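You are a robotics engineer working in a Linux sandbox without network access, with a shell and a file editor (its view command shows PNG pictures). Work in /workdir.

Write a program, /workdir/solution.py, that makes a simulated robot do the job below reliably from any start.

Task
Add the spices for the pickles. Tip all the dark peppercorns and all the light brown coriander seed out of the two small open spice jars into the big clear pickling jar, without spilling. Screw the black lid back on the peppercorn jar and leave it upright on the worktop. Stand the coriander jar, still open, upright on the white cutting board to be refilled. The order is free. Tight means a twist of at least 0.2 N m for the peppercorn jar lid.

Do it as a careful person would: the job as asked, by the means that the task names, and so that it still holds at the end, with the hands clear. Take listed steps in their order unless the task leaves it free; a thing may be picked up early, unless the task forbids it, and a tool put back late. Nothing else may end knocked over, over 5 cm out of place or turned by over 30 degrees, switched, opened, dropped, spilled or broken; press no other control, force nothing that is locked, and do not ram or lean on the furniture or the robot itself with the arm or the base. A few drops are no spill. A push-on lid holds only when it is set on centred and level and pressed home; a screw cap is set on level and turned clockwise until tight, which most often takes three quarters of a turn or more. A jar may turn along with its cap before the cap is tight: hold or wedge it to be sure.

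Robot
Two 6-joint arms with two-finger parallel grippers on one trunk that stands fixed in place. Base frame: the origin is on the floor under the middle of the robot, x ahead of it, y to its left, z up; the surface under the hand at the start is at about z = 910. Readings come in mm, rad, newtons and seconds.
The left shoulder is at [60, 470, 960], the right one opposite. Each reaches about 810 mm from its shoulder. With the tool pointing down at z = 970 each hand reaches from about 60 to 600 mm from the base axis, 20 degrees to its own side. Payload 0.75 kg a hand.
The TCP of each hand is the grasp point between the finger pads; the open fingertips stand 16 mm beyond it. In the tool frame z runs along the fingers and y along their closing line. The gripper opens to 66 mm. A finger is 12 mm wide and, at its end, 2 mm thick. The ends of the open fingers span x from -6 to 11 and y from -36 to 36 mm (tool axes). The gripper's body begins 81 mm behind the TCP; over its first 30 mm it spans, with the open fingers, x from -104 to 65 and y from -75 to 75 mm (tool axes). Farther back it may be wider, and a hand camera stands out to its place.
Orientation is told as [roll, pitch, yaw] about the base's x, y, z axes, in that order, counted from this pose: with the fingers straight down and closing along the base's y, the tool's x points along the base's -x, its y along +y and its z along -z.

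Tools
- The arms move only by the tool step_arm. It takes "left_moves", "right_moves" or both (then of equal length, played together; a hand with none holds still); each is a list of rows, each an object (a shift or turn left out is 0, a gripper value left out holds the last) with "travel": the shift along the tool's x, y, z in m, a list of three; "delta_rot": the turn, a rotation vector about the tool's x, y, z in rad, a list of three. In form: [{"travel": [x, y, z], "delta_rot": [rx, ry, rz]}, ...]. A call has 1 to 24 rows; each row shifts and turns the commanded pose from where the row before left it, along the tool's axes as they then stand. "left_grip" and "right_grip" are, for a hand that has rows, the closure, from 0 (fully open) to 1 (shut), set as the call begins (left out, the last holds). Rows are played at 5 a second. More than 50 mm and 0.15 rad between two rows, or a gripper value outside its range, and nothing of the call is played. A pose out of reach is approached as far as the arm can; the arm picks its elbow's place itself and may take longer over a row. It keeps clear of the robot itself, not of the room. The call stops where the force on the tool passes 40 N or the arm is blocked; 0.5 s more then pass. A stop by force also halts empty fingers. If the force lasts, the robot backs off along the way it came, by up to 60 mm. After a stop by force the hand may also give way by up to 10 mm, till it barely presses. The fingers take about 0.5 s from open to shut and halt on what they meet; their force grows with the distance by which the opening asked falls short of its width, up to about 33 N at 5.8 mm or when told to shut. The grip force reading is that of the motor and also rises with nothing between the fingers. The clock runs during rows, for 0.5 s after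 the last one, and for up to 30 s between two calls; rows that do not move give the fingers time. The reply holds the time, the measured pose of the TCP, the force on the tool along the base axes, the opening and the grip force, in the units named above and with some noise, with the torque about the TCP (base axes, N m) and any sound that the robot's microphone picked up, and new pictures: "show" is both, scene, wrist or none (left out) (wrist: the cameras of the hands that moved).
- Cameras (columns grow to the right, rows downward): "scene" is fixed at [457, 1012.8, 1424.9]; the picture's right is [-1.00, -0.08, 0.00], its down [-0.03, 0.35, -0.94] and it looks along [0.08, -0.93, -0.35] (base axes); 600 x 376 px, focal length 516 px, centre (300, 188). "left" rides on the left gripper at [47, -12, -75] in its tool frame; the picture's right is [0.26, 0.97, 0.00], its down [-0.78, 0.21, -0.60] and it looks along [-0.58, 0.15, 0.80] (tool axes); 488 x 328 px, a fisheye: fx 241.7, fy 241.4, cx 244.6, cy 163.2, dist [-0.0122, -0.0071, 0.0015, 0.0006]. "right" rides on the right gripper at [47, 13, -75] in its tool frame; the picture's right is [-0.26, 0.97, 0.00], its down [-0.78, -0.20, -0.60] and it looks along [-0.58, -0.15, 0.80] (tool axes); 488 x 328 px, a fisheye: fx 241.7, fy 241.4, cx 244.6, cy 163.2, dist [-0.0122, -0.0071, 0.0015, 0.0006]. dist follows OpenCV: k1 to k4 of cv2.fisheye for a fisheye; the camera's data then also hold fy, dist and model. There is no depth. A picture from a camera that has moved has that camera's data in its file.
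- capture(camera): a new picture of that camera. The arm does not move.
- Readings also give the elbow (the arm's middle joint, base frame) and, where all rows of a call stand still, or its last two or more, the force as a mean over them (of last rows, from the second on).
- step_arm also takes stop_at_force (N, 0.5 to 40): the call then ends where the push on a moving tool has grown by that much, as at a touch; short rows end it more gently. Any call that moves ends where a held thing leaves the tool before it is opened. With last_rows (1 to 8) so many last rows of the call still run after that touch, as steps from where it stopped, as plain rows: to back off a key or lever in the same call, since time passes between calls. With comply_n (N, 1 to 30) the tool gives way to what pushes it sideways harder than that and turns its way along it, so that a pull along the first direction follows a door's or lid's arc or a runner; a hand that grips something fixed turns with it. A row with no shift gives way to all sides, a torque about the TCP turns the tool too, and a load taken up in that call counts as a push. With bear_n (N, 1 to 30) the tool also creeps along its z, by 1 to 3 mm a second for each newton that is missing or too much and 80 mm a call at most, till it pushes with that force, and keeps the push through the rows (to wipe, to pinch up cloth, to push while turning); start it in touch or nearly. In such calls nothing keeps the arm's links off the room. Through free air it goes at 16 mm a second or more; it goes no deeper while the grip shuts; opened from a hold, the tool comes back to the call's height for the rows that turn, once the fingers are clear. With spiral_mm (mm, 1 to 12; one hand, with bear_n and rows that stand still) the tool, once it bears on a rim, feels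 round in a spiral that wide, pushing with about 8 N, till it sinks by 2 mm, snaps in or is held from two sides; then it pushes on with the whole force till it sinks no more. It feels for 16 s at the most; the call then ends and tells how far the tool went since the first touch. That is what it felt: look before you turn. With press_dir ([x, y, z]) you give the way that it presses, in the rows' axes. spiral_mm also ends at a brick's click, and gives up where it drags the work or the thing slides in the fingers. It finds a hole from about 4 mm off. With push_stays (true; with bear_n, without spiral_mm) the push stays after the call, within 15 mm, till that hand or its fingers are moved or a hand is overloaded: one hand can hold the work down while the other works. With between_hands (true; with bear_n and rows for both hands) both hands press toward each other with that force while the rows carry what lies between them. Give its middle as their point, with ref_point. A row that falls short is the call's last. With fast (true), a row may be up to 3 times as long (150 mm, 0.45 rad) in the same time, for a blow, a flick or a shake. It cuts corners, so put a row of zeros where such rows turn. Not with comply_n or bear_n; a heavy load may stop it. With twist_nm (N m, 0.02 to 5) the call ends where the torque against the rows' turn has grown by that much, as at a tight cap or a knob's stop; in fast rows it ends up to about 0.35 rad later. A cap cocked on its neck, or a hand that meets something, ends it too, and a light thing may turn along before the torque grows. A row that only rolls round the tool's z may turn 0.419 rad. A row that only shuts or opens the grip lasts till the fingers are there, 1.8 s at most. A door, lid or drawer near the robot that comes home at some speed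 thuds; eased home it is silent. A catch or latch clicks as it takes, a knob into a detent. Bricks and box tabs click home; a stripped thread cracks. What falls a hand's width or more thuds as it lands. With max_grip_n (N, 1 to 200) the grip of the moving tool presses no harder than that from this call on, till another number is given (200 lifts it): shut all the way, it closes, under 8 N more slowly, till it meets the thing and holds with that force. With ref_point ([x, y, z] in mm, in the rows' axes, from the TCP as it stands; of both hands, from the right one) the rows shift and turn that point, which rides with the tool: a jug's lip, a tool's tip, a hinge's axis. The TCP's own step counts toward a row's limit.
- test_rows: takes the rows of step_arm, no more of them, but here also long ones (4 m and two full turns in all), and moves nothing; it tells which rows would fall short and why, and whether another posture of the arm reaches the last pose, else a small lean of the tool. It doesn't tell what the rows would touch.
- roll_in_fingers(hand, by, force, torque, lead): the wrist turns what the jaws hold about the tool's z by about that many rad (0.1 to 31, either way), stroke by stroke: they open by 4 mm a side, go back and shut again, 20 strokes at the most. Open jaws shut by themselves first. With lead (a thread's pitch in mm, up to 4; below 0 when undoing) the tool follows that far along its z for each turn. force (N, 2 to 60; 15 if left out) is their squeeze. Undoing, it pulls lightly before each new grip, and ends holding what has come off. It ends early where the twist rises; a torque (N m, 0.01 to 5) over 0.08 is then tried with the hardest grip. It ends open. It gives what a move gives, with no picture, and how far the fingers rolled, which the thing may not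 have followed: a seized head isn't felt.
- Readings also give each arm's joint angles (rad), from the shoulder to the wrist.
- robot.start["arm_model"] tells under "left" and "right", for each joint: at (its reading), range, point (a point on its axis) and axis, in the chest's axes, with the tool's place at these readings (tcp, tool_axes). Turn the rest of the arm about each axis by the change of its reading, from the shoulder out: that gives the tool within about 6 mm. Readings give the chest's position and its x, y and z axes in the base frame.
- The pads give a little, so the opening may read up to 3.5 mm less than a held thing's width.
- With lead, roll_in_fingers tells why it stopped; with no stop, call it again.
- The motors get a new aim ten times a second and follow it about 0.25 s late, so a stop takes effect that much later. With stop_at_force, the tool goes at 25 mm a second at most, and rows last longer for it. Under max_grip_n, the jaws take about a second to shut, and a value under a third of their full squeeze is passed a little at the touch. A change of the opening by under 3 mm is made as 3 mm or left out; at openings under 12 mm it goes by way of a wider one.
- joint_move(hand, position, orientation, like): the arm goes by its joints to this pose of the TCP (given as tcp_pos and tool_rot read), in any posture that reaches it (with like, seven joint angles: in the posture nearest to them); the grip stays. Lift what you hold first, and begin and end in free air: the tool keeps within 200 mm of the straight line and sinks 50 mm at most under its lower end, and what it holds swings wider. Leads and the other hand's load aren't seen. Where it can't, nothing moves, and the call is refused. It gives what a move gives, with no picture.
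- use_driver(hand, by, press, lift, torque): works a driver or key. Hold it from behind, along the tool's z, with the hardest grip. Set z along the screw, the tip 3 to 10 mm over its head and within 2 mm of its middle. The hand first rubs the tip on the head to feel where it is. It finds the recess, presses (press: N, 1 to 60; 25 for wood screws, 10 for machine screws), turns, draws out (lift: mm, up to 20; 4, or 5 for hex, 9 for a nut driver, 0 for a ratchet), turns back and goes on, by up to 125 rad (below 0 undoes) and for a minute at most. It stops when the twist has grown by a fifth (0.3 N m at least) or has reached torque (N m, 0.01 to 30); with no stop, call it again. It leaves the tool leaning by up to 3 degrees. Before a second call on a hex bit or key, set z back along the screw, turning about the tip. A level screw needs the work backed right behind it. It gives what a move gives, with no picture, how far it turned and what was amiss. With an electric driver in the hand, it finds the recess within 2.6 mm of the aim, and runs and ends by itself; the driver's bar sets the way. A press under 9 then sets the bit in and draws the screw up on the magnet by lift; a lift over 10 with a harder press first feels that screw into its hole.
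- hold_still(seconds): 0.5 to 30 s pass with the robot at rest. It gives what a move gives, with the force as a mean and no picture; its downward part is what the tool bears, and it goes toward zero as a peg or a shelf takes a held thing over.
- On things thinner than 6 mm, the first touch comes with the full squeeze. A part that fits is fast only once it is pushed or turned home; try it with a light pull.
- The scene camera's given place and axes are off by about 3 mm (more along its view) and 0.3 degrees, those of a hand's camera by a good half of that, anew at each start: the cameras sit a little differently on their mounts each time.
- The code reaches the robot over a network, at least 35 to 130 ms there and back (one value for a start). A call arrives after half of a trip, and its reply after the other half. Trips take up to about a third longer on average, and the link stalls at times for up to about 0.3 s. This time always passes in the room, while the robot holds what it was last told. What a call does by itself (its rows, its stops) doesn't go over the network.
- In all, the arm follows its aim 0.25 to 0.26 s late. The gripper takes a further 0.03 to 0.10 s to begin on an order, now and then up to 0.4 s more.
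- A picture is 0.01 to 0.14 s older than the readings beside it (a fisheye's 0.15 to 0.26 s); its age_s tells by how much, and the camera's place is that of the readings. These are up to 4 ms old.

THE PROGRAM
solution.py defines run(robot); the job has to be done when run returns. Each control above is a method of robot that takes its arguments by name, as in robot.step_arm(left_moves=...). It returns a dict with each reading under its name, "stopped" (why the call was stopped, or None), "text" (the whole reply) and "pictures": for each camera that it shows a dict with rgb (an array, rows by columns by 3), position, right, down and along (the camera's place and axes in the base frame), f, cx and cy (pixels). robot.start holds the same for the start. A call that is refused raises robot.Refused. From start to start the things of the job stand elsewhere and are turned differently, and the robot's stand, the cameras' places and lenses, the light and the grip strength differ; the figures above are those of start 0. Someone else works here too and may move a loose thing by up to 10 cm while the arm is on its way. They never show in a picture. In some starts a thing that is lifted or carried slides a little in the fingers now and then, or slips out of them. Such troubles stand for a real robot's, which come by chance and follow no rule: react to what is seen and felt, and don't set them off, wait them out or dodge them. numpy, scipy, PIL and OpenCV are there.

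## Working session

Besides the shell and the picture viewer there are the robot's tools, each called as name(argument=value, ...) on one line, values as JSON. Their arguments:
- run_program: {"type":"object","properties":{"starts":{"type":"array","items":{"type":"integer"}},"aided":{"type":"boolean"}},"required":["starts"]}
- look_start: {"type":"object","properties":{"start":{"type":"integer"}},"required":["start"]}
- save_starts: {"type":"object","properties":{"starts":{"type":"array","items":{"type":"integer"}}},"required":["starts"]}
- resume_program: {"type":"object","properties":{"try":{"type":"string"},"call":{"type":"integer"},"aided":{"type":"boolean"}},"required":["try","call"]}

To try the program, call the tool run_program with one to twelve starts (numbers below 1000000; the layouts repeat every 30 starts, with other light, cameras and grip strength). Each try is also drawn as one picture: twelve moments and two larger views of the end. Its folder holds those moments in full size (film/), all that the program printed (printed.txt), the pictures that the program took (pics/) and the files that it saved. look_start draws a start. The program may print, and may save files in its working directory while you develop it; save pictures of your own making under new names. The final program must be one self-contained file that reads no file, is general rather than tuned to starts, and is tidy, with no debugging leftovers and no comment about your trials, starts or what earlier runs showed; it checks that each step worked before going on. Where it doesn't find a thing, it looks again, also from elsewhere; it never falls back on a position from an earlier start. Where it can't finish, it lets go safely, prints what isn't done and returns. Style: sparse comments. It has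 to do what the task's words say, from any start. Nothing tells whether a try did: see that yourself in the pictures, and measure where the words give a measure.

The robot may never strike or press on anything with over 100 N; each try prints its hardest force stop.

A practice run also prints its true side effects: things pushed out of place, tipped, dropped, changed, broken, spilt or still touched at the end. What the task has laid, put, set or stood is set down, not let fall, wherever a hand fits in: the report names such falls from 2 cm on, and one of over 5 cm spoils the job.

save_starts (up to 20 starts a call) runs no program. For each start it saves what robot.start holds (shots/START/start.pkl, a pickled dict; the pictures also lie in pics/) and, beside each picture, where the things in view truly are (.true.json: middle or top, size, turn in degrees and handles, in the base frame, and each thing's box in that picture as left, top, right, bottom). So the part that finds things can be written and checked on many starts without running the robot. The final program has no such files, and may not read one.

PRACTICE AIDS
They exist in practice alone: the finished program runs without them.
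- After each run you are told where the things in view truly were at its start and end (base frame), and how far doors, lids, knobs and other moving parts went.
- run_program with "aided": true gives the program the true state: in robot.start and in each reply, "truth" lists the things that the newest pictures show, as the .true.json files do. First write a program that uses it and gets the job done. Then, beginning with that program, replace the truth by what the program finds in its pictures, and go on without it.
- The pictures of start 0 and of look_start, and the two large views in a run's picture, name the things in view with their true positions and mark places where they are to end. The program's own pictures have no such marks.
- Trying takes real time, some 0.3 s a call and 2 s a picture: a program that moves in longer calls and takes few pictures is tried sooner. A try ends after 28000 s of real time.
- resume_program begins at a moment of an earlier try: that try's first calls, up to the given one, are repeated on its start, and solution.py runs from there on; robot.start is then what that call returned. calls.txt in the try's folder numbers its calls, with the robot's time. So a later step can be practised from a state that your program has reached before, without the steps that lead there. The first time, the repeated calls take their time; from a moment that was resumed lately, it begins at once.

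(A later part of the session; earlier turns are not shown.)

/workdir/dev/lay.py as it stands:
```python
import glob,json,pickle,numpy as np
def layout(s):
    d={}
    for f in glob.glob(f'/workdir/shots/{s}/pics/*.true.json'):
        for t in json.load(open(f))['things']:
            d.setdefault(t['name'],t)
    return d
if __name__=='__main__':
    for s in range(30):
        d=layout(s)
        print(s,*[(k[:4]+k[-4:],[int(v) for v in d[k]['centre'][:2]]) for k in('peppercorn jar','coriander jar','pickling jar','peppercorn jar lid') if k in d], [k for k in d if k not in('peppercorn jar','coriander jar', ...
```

```bash
cd /workdir && ls dev dev/src && wc -l dev/src/* && cat dev/t22.py
```

```text
dev:
build.sh
cal.pkl
capsum.py
d.sh
devwrap.py
e1.py
e2.py
e3.py
e_job_old.py
ed.py
exp1.py
exp10.py
exp2.py
exp3.py
exp4.py
exp5.py
exp6.py
exp7.py
exp8.py
exp9.py
holderviews.pkl
kin.py
lay.py
lib.py
mklie.py
mkpour.py
mkregrip.py
mkseat.py
mkseat2.py
mksv.py
mode_cap.py
mode_lie.py
n0.txt
n1.txt
o0.txt
o1.txt
r0.txt
r1.txt
r143.pkl
replay.py
room.pkl
sheet.py
show.py
slips.py
src
src_v1
src_v2
src_v3
src_v4
sv.py
t1.py
t10.py
t11.py
t12.py
t13.py
t14.py
t15.py
t16.py
t17.py
t18.py
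t19.py
t2.py
t20.py
t21.py
t22.py
t23.py
t24.py
t25.py
t26.py
t27.py
t28.py
t29.py
t3.py
t30.py
t31.py
t32.py
t33.py
t34.py
t35.py
t36.py
t37.py
t38.py
t39.py
t4.py
t40.py
t41.py
t42.py
t43.py
t44.py
t45.py
t46.py
t47.py
t48.py
t49.py
t5.py
t50.py
t51.py
t52.py
t53.py
t54.py
t55.py
t56.py
t57.py
t58.py
t59.py
t6.py
t60.py
t61.py
t62.py
t63.py
t64.py
t65.py
t66.py
t67.py
t68.py
t69.py
t7.py
t70.py
t71.py
t72.py
t73.py
t74.py
t75.py
t76.py
t77.py
t78.py
t79.py
t8.py
t80.py
t81.py
t9.py
trace.py
v.pkl
vis0.py
yaw.py

dev/src:
a_geom.py
b_view.py
c_arm.py
d_scene.py
e_plan.py
f_job.py
  141 dev/src/a_geom.py
  224 dev/src/b_view.py
  177 dev/src/c_arm.py
  217 dev/src/d_scene.py
  205 dev/src/e_plan.py
  612 dev/src/f_job.py
 1576 total
# offline planner test with an ideal robot
exec(open('lib.py').read())
import traceback
from lay import layout
if not os.path.exists('room.pkl'):
    L,arms0,V=load('015_start3'); R0=Room(V,L[0][1]['specks']); pickle.dump((R0.__dict__,L[0][2]),open('room.pkl','wb'))
RD,st=pickle.load(open('room.pkl','rb'))
class V0: pass
def look(s): return V0
def feel(s,rows,**o):
    s.nrows+=len(rows)+2.5; s.angles=s.goal; s.read=s.aim
    if s.name+'_grip' in o: s.width=66 if o[s.name+'_grip']==0 else 42.5
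    s.tw=getattr(s,'tw',0)+(len(rows)<3 and s.width<50 and not s.load)
    s.reply={s.name+'_ft_torque':[0,0,0.6*(s.tw>45)],'stopped':None}
    return False
Arm.look=look; Arm.feel=feel; Arm.nrows=0; Arm.holds=lambda s:s.width<50
def sight(s,*a): return True
Job.sight=sight; Job.refit=lambda s,*a:None; Job.glance=lambda s,a,t:t.foot
pinpoint=lambda v,f,*a:(f,1); seeds_seen=lambda *a:0
Job.clear_hands=lambda s:sys.exc_info()[2] and (_ for _ in ()).throw(KeyError(' < '.join(f.name for f in traceback.extract_tb(sys.exc_info()[2])[::-1])))
rng=np.random.default_rng(int(os.environ.get('SEED',0)))
def make(s):
    d=layout(s); J=Job(Fake(st)); g=lambda n:at(d[n]['centre'],0)
    for a in J.arms: a.note=lambda r:None
    lid=g('peppercorn jar lid') if 'peppercorn jar lid' in d else g('coriander jar lid')+[25,200,0]
    R=Room.__new__(Room)
    for k,v in RD.items(): setattr(R,k,ndimage.shift(v,(lid[:2]-[380,120])/2,order=0,mode='nearest'))
    J.plan.room=R
    J.big.foot,J.pepper.foot,J.coriander.foot,J.lid.foot,J.things[2].foot=g('pickling jar'),g('peppercorn jar'),g('coriander jar'),lid,lid-[25,200,0]
    for t in J.things: t.lost=False
    return J
if __name__=='__main__':
  for s in [int(a) for a in sys.argv[1:]]:
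    J=make(s); out=[]
    def take(arm,th,grips,f=J.take):
        m,h,T=J.plan.best_grip(arm,th.foot,grips,[th],J.plan.other(arm).bulk()); out.append('%s:%s%.0f/m%.0f'%(arm.name[0],th.name[:3],math.degrees(math.atan2(-h[2,2],-h[0,2])),m)); f(arm,th,grips)
    def put(arm,foot,f=J.put):
        out.append('->(%d,%d)'%tuple(foot[:2])); th=arm.load; f(arm,foot); th.foot=th.foot+np.r_[rng.normal(0,3,2),0]
    def screw(a,b,h,f=J.screw): out.append('%s-stroke%d'%(a.name[0],len(h))); f(a,b,h)
    J.take,J.put,J.screw=take,put,screw; t0=time.time()
    try: J.do()
    except (KeyError,Trouble) as e: out.append('!!'+str(e))
    print(s,'cpu%.0f t%.0f'%(time.time()-t0,sum(a.nrows for a in J.arms)/5),*out,flush=True)
```

```bash
cd /workdir/dev && cat src/a_geom.py src/b_view.py src/c_arm.py
```

```text
"""Tip two spice jars into the pickling jar, cap the peppercorn jar, stand the other on the board.

Lengths are in mm. The arms are first calibrated on the worktop's own pattern; all later places are
in that corrected frame.
"""
import functools
import itertools
import math

import cv2
import numpy as np
from scipy import ndimage, optimize
from scipy.spatial.transform import Rotation

DEG = math.pi / 180
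UP = np.array([0.0, 0.0, 1.0])
FINGERS_DOWN = np.diag([-1.0, 1.0, -1.0])
TOP = 910.0


class Trouble(Exception):
    """A step cannot be done or did not work."""


# ---------------------------------------------------------------- geometry

def unit(v):
    v = np.asarray(v, float)
    return v / np.linalg.norm(v, axis=-1, keepdims=True)


def rot(v):
    return cv2.Rodrigues(np.array(v, float))[0]


def rotvec(R):
    return Rotation.from_matrix(R).as_rotvec()


def pose(R, p):
    T = np.eye(4)
    T[:3, :3] = R
    T[:3, 3] = p
    return T


def inv(T):
    return pose(T[:3, :3].T, -T[:3, :3].T @ T[:3, 3])


def apply(T, points):
    return np.asarray(points, float) @ T[:3, :3].T + T[:3, 3]


def shifted(T, d):
    return pose(T[:3, :3], T[:3, 3] + d)


def nudged(T, d):
    return pose(rot(d[3:]) @ T[:3, :3], T[:3, 3] + d[:3])


def difference(A, B):
    """The shift and turn that `nudged` needs to bring B to A."""
    return np.r_[A[:3, 3] - B[:3, 3], rotvec(A[:3, :3] @ B[:3, :3].T)]


def at(xy, height):
    return np.array([xy[0], xy[1], TOP + height])


def heading(azimuth):
    return np.array([math.cos(azimuth), math.sin(azimuth), 0.0])


def tool_frame(azimuth, dip, roll=0.0):
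    """Fingers toward `azimuth` and `dip` below level; at roll 0 the hand camera is underneath."""
    return rot(UP * azimuth) @ rot([0, dip + math.pi / 2, 0]) @ rot(UP * roll)


def line(A, B, step=20.0, turn=0.1):
    """Poses from A (left out) straight to B."""
    d = difference(B, A)
    n = max(1, math.ceil(np.linalg.norm(d[:3]) / step), math.ceil(np.linalg.norm(d[3:]) / turn))
    return [nudged(A, d * k / n) for k in range(1, n + 1)]


def about_y(a):
    c, s = math.cos(a), math.sin(a)
    return np.array([[c, 0, s], [0, 1, 0], [-s, 0, c]])


def about_z(a):
    c, s = math.cos(a), math.sin(a)
    return np.array([[c, -s, 0], [s, c, 0], [0, 0, 1]])


class Chain:
    """An elbow-up arm with a spherical wrist.

    Angles: heading, upper arm from the vertical, elbow, forearm roll, wrist bend, tool roll.
    """

    def __init__(self, model, chest):
        joints = [k for k, axis in enumerate(model["axis"]) if np.linalg.norm(axis) > 0.5]
        points = np.array(model["point"])[joints] + chest
        tcp = np.array(model["tcp"]) + chest
        self.shoulder = points[1]
        self.upper, self.fore, self.tool = np.linalg.norm(
            np.diff([points[1], points[2], points[4], tcp], axis=0), axis=1)
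        u, _, vt = np.linalg.svd(np.array(model["tool_axes"]).T)
        self.home = self.inverse(pose(u @ vt, tcp))
        turns = np.array([rotvec(self.forward(self.home + 0.1 * step)[:3, :3] @ (u @ vt).T)
                          for step in np.eye(6)])
        sign = np.sign(np.sum(turns * np.array(model["axis"])[joints], axis=1))
        travel = np.array(model["range"])[joints] - np.array(model["at"])[joints][:, None]
        self.low, self.high = np.sort(self.home[:, None] + sign[:, None] * travel, axis=1).T

    def links(self, a):
        """Elbow, wrist and tool pose."""
        plane = about_z(a[0])
        elbow = self.shoulder + self.upper * (plane @ about_y(a[1]))[:, 2]
        forearm = plane @ about_y(a[1] + a[2])
        wrist = elbow + self.fore * forearm[:, 2]
        R = forearm @ about_z(a[3]) @ about_y(a[4]) @ about_z(a[5])
        return elbow, wrist, pose(R, wrist + self.tool * R[:, 2])

    def forward(self, a):
        return self.links(a)[2]

    def inverse(self, T):
        """Angles with the wrist bent forward; out of reach, the elbow comes back straight."""
        x, y, z = T[:3, 3] - self.tool * T[:3, 2] - self.shoulder
        out = math.hypot(x, y)
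        cosine = (out ** 2 + z ** 2 - self.upper ** 2 - self.fore ** 2) / (2 * self.upper * self.fore)
        elbow = math.acos(max(-1.0, min(1.0, cosine)))
        lean = math.atan2(out, z) - math.atan2(self.fore * math.sin(elbow),
                                               self.upper + self.fore * math.cos(elbow))
        W = (about_z(math.atan2(y, x)) @ about_y(lean + elbow)).T @ T[:3, :3]
        return np.array([math.atan2(y, x), lean, elbow, math.atan2(W[1, 2], W[0, 2]),
                         math.acos(max(-1.0, min(1.0, W[2, 2]))), math.atan2(W[2, 1], -W[2, 0])])


# ---------------------------------------------------------------- pictures

class View:
    """A hand camera's picture, with the camera's best known pose T."""

    def __init__(self, picture, arm, angles):
        self.arm, self.angles = arm, angles
        self.T = arm.camera(angles)
        self.rgb = np.ascontiguousarray(picture["rgb"][..., :3])
        self.gray = cv2.cvtColor(self.rgb, cv2.COLOR_RGB2GRAY).astype(np.float32)
        self.focal = np.array([picture["f"], picture.get("fy", picture["f"])])
        self.centre = np.array([picture["cx"], picture["cy"]])
        self.dist = np.array(picture.get("dist", np.zeros(4)))
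        self.colour = blur(np.log(self.rgb + 15.0), 0.7)
        self.edges = functools.cache(lambda scale: edge_field(self.colour, scale))

    def stretch(self, angle):
        k, square = self.dist, angle * angle
        return 1 + square * (k[0] + square * (k[1] + square * (k[2] + square * k[3])))

    def local(self, points):
        return (points - self.T[:3, 3]) @ self.T[:3, :3]

    def project(self, points):
        p = self.local(points)
        off = np.hypot(p[..., 0], p[..., 1]) + 1e-9
        angle = np.arctan2(off, p[..., 2])
        scale = angle * self.stretch(np.minimum(angle, 1.3)) / off
        return p[..., :2] * scale[..., None] * self.focal + self.centre

    def rays(self, pixels):
        """Directions in the base frame."""
        m = (pixels - self.centre) / self.focal
        off = np.linalg.norm(m, axis=-1) + 1e-9
        angle = off
        for _ in range(4):
            angle = off / self.stretch(angle)
        return np.concatenate([m * (np.sin(angle) / off)[..., None], np.cos(angle)[..., None]],
                              -1) @ self.T[:3, :3].T

    def sample(self, image, points):
        """The image's values at a 2-D array of points, and which of them the fingers leave in view."""
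        pixels = self.project(points).astype(np.float32)
        return (cv2.remap(image, pixels, None, cv2.INTER_LINEAR),
                cv2.remap(self.arm.window, pixels, None, cv2.INTER_NEAREST) > 0)


class Grid:
    """Square cells on a level plane; rows run along x."""

    def __init__(self, low, high, cell):
        self.low, self.cell = np.array(low, float), cell
        self.xy = np.dstack(np.meshgrid(np.arange(low[0], high[0], cell),
                                        np.arange(low[1], high[1], cell), indexing="ij"))
        self.shape = self.xy.shape[:2]

    def points(self, height=0.0):
        return np.dstack([self.xy, np.full(self.shape, TOP + height)])

    def place(self, index):
        return self.low + self.cell * np.asarray(index, float)

    def index(self, xy):
        return (np.asarray(xy)[..., :2] - self.low) / self.cell

    def flatten(self, view, image, height=0.0):
        """The image as seen from straight above, and where that is to be trusted."""
        points = self.points(height)
        values, seen = view.sample(image, points)
        return values, seen & (unit(view.T[:3, 3] - points)[..., 2] > 0.4)


WORKTOP = Grid((200, -760), (900, 640), 2.0)


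def blur(image, sigma):
    return cv2.GaussianBlur(np.asarray(image, np.float32), (0, 0), sigma)


def local_mean(image, seen, sigma):
    return blur(image * seen, sigma) / (blur(seen, sigma) + 1e-4)


def disc(radius):
    return cv2.getStructuringElement(cv2.MORPH_ELLIPSE, (2 * int(radius) + 1,) * 2)


def shrunk(mask, radius):
    return cv2.erode(mask.astype(np.uint8), disc(radius), borderValue=0) > 0


def grown(mask, radius):
    return cv2.dilate(mask.astype(np.uint8), disc(radius)) > 0


def edge_field(colour, scale):
    """At each pixel the edge's direction, with its angle doubled, as long as the edge stands out."""
    if scale > 1:
        colour = blur(colour, math.sqrt(scale ** 2 - 1))
    gx, gy = cv2.Sobel(colour, -1, 1, 0) * scale / 8, cv2.Sobel(colour, -1, 0, 1) * scale / 8
    xx, xy, yy = (blur(product.mean(axis=2), 0.6 * scale) for product in (gx * gx, gx * gy, gy * gy))
    field = np.dstack([yy - xx, -2 * xy]) / (xx + yy + 0.05 ** 2 + 0.5 * blur(xx + yy, 4 * scale))[..., None]
    return field - 0.7 * blur(field, 5 * scale)


def pattern(gray, seen):
    """The fine pattern of a flattened picture, whatever its brightness."""
    log = np.log(gray + 10)
    return (local_mean(log, seen, 0.7) - local_mean(log, seen, 6)) * seen


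def finger_window(views):
    """Pixels that the open fingers and the lens hood leave free: the others are dark in every view."""
    bright = np.percentile([blur(v.gray, 1) / np.percentile(v.gray, 80) for v in views], 85, axis=0)
    dark = grown(shrunk(bright < 0.42, 3), 3).astype(np.uint8)
    for outline in cv2.findContours(dark, cv2.RETR_EXTERNAL, cv2.CHAIN_APPROX_SIMPLE)[0]:
        if cv2.boundingRect(outline)[2] < dark.shape[1] / 2:
            cv2.fillConvexPoly(dark, cv2.convexHull(outline), 1)
    return shrunk(dark == 0, 3).astype(np.uint8)


# ---------------------------------------------------------------- calibration

ERROR_SPREAD = np.r_[np.array([2, 1, 1, 5, 2, 4]) * DEG,        # joint zeros
                     5, 5, 12, np.array([0.5, 0.5, 0.1]) * DEG,  # place of the arm's foot
                     2, 2, 2, np.full(3, 0.25 * DEG)]            # camera on its mount
VIEW_SPREAD = np.repeat([0.6, 0.1 * DEG], 3)


def worktop_features(view):
    gray, seen = WORKTOP.flatten(view, view.gray)
    image = np.clip(128 + 250 * pattern(gray, seen), 0, 255).astype(np.uint8)
    finder = cv2.SIFT_create(1200, contrastThreshold=0.03, sigma=1.2, enable_precise_upscale=True)
    keys, looks = finder.detectAndCompute(image, shrunk(seen, 4).astype(np.uint8))
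    return WORKTOP.place(np.reshape([key.pt[::-1] for key in keys], (-1, 2))), looks


def shared_points(views, reach):
    """For each two views, the rays along which both see the same specks of the worktop."""
    features = [worktop_features(view) for view in views]
    pairs = []
    for i, j in itertools.combinations(range(len(views)), 2):
        (a, looks_a), (b, looks_b) = features[i], features[j]
        if min(len(a), len(b)) < 20:
            continue
        near = (np.linalg.norm(a[:, None] - b[None], axis=2) < reach).astype(np.uint8)
        found = [m[0] for m in cv2.BFMatcher().knnMatch(looks_a, looks_b, 2, mask=near)
                 if m and m[0].distance < min(280, 0.8 * m[-1].distance if len(m) > 1 else 280)]
        if len(found) < 15:
            continue
        a, b = a[[m.queryIdx for m in found]], b[[m.trainIdx for m in found]]
        good = cv2.findHomography(a, b, cv2.RANSAC, 2.5)[1].ravel() > 0
        if good.sum() >= 15:
            rays = [unit(views[k].local(np.c_[xy[good], np.full(good.sum(), TOP)]))
                    for k, xy in ((i, a), (j, b))]
            pairs.append((i, j, *rays))
    return pairs


def on_worktop(camera, rays):
    d = rays @ camera[:3, :3].T
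    return camera[:3, 3] + d * ((TOP - camera[2, 3]) / d[:, 2])[:, None]


def mismatch(A, B, rays_a, rays_b):
    """How far, in about pixels, camera B's rays miss where camera A's rays meet the worktop."""
    return 240 * (unit((on_worktop(A, rays_a) - B[:3, 3]) @ B[:3, :3]) - rays_b)


def adjust(arms, views, pairs, slacks):
    """Fit the arms' errors and the views' poses so that the shared points agree."""
    first = 6 * len(views)
    size = len(ERROR_SPREAD)
    steps = np.diag(VIEW_SPREAD / 100)
    for slack in slacks:
        H = np.zeros((first + size * len(arms),) * 2)
        g = np.zeros(len(H))

        def add(columns, J, residual, weight=1.0):
            H[np.ix_(columns, columns)] += (J.T * weight) @ J
            g[columns] += (J.T * weight) @ residual

        own = {arm: first + size * k + np.arange(size) for k, arm in enumerate(arms)}
        for arm in arms:
            add(own[arm], np.diag(1 / ERROR_SPREAD), arm.error / ERROR_SPREAD)
        for k, view in enumerate(views):
            model = view.arm.camera(view.angles)
            J = np.transpose([difference(view.arm.camera(view.angles, view.arm.error + step), model)
                              for step in np.diag(ERROR_SPREAD / 100)]) / (ERROR_SPREAD / 100)
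            add(np.r_[6 * k:6 * k + 6, own[view.arm]], np.c_[np.eye(6), -J] / VIEW_SPREAD[:, None],
                difference(view.T, model) / VIEW_SPREAD)
        misses = []
        for i, j, a, b in pairs:
            A, B = views[i].T, views[j].T
            miss = mismatch(A, B, a, b)
            moved = ([mismatch(nudged(A, step), B, a, b) for step in steps]
                     + [mismatch(A, nudged(B, step), a, b) for step in steps])
            J = (np.array(moved) - miss).reshape(12, -1).T / np.tile(VIEW_SPREAD / 100, 2)
            misses.append(np.linalg.norm(miss, axis=1))
            add(np.r_[6 * i:6 * i + 6, 6 * j:6 * j + 6], J, miss.ravel(),
                np.repeat(1 / (1 + (misses[-1] / slack) ** 2), 3))
        change = -np.linalg.solve(H, g)
        for k, view in enumerate(views):
            view.T = nudged(view.T, change[6 * k:6 * k + 6])
        for arm in arms:
            arm.error = arm.error + change[own[arm]]
    return float(np.median(np.concatenate(misses)))


def calibrate(arms, views):
    """Fit the arms' errors; returns the specks that were seen to lie in the worktop's plane."""
    for arm in arms:
        arm.window = finger_window([view for view in views if view.arm is arm])
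    for reach, slacks in ((200, (50, 20, 5, 2, 1)), (12, (2, 1, 0.5, 0.5))):
        pairs = shared_points(views, reach)
        if len(pairs) < len(views):
            raise Trouble("the worktop's pattern is not seen well enough to calibrate the arms")
        miss = adjust(arms, views, pairs, slacks)
    if miss > 1:
        raise Trouble("the pictures of the worktop do not agree")
    return np.vstack([on_worktop(views[i].T, a)[np.linalg.norm(mismatch(views[i].T, views[j].T, a, b), axis=1) < 1]
                      for i, j, a, b in pairs])


# ---------------------------------------------------------------- one arm

DROOP = np.array([0, 13, -4, 0, 5, 0]) / 1000   # how far each joint rests from its aim, rad
STICK = np.array([2.5, 13, 6, 3, 4, 3]) / 1000  # and how far friction holds it back
RUN_UP = np.array([4, 8, 8, 8, 8, 8]) / 1000
OPEN = 66.0
HAND = np.array(                                # balls that cover the open hand: tool x, y, z, radius
    [(x, side * y, z, radius) for side in (-1, 1) for x, y, z, radius in (
        (1, 35, 10, 6), (0, 39, -5, 7), (0, 46, -22, 13), (0, 66, -36, 13), (0, 53, -45, 21), (0, 51, -68, 22),
        (50, 12, -85, 24), (-15, 20, -97, 19), (15, 20, -97, 19), (-17, 60, -95, 23), (17, 60, -95, 23))]
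    + [(-85, 0, -115, 32), (-50, 0, -120, 25), (0, 0, -130, 35), (0, 0, -165, 38), (0, 0, -200, 38)], float)


def sweep(first, last):
    """Even steps of the joints."""
    n = max(1, math.ceil(np.linalg.norm((last - first) * [16, 16, 12, 9, 9, 8])))
    return np.linspace(first, last, n + 1)[1:]


def backed(T, distance):
    return shifted(T, -distance * T[:3, 2])


def stack(thing, T):
    """Balls that cover a thing with its foot at the pose T."""
    core = np.outer(np.linspace(thing.radius - 4, thing.height - thing.radius + 4, 3), UP)
    return np.c_[apply(T, core), [thing.radius] * 3]


class Arm:
    """One arm, steered in the corrected frame. `held` is its load's pose in the tool's frame."""

    def __init__(self, robot, name):
        start = robot.start
        self.robot, self.name = robot, name
        self.chain = Chain(start["arm_model"][name], np.array(start["chest position"]))
        self.side = float(np.sign(self.chain.shoulder[1]))
        self.error = np.zeros(len(ERROR_SPREAD))
        self.window = self.load = self.held = self.gripped = None
        self.note(start)
        self.forget_aim()
        picture = start["pictures"][name]
        u, _, vt = np.linalg.svd(np.column_stack([picture[k] for k in ("right", "down", "along")]))
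        self.mount = inv(self.read) @ pose(u @ vt, picture["position"])

    def note(self, reply):
        self.reply = reply
        turn = Rotation.from_euler("xyz", reply[self.name + "_tool_rot"]).as_matrix()
        self.read = pose(turn @ FINGERS_DOWN, reply[self.name + "_tcp_pos"])
        self.angles = self.chain.inverse(self.read)
        self.width, self.squeeze = reply[self.name + "_gripper_width"], reply[self.name + "_finger_force"]

    def foot(self, error):
        R = rot(error[9:12])
        return pose(R, self.chain.shoulder - R @ self.chain.shoulder + error[6:9])

    def tool(self, angles=None, error=None):
        """Where the tool truly is when the motors read these angles."""
        angles = self.angles if angles is None else angles
        error = self.error if error is None else error
        return self.foot(error) @ self.chain.forward(angles + error[:6])

    def camera(self, angles, error=None):
        error = self.error if error is None else error
        return self.tool(angles, error) @ nudged(self.mount, error[12:])

    def solve(self, T):
        """The motor angles that put the tool truly at T."""
        return self.chain.inverse(inv(self.foot(self.error)) @ T) - self.error[:6]

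    def bearing(self, point):
        return math.atan2(point[1] - self.chain.shoulder[1], point[0] - self.chain.shoulder[0])

    def distance(self, point):
        return float(np.linalg.norm((point - self.chain.shoulder)[:2]))

    def slack(self, path):
        """How far, in hundredths of a rad, a path keeps from joint limits, a straight arm and a straight wrist."""
        path = np.array(path)
        if len(path) > 1 and np.abs(np.diff(path, axis=0)).max() > 1.2:
            return -100.0
        true = path + self.error[:6]
        return 100 * min((path - self.chain.low).min(), (self.chain.high - path).min(),
                         true[:, 2].min() - 0.1, true[:, 4].min() - 0.12)

    def balls(self, angles, width=OPEN):
        """Balls that cover the arm and the hand: x, y, z, radius."""
        elbow, wrist, T = self.chain.links(angles + self.error[:6])
        hand = HAND[:, :3] - np.outer(np.sign(HAND[:, 1]) * (HAND[:, 2] > -80), [0, (OPEN - width) / 2, 0])
        centres = np.vstack([self.chain.shoulder + np.outer([0.4, 0.6, 0.8], elbow - self.chain.shoulder),
                             elbow + np.outer(np.arange(6) / 6, wrist - elbow), apply(T, hand)])
        return np.c_[apply(self.foot(self.error), centres), np.r_[[55] * 4, [40] * 5, HAND[:, 3]]]

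    def bulk(self, angles=None):
        """The same with the fingers as they are, and with the load."""
        angles = self.goal if angles is None else angles
        balls = self.balls(angles, self.width)
        return np.vstack([balls, stack(self.load, self.tool(angles) @ self.held)]) if self.load else balls

    def forget_aim(self):
        """After the robot has steered by itself, carry on from where the tool stands."""
        self.goal, self.aim = self.angles, self.read
        self.way, self.trim = np.zeros(6), DROOP.copy()

    def rows(self, path):
        """Rows through these motor angles, each aimed past its goal by the joints' friction."""
        if self.slack([self.goal, *path]) < -10:
            raise Trouble(f"the {self.name} arm cannot reach where it is to go")
        rows = []
        for angles in path:
            change = angles - self.goal
            self.way = np.where(np.abs(change) > 4e-4, np.sign(change), self.way)
            self.goal = angles
            for T in line(self.aim, self.chain.forward(angles - DROOP + self.way * STICK + self.trim), 48, 0.145):
                step = inv(self.aim) @ T
                rows.append({"travel": (step[:3, 3] / 1000).tolist(), "delta_rot": rotvec(step[:3, :3]).tolist()})
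                self.aim = T
        return rows

    def feel(self, rows, **options):
        """Play rows that may be ended early; says whether they were."""
        for k in range(0, len(rows), 24):
            self.note(self.robot.step_arm(**{self.name + "_moves": rows[k:k + 24]}, **options))
            if self.reply["stopped"] or "out of reach" in self.reply["text"]:
                self.forget_aim()
                return True
        return False

    def play(self, rows, **options):
        if self.feel(rows, **options):
            raise Trouble(self.reply["stopped"] or f"the {self.name} arm fell short")
        if self.load and not self.holds():
            self.note(self.robot.hold_still(seconds=0.7))
            if not self.holds():
                raise Trouble(f"the {self.load.name} has slipped out of the fingers")

    def follow(self, poses):
        self.play(self.rows([self.solve(T) for T in poses]))

    def move(self, T, step=20.0):
        self.follow(line(self.tool(self.goal), T, step))

    def settle(self, within=1.5):
        """Correct the aim until the tool stands at its goal, with the joints always coming from the same side."""
        goal, start = self.goal, self.goal - self.way * RUN_UP
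        for _ in range(4):
            off = difference(self.tool(goal), self.tool())
            if np.linalg.norm(off[:3]) < within and np.linalg.norm(off[3:]) < within * 0.5 * DEG:
                break
            self.trim = np.clip(self.trim + goal - self.angles, -0.06, 0.06)
            self.play(self.rows([start, start, goal]))

    def parked(self):
        return np.abs(self.goal - self.chain.home).max() < 0.05

    def holds(self):
        return self.squeeze > 8 and abs(self.width - self.gripped) < 4

    def shut(self, thing):
        """Close the fingers; says whether they have met something as wide as the thing."""
        self.play([{}] * 3, **{self.name + "_grip": 1.0})
        self.gripped = self.width
        return self.holds() and -6 < self.width - 2 * thing.radius < 3

    def open(self):
        self.load = None
        for _ in range(3):
            self.feel([{}] * 3, **{self.name + "_grip": 0.0})
            if self.width > OPEN - 3:
                return
        raise Trouble(f"the {self.name} hand does not open")

    def look(self):
        self.play([{}], show="wrist")
        return View(self.reply["pictures"][self.name], self, self.angles)
```

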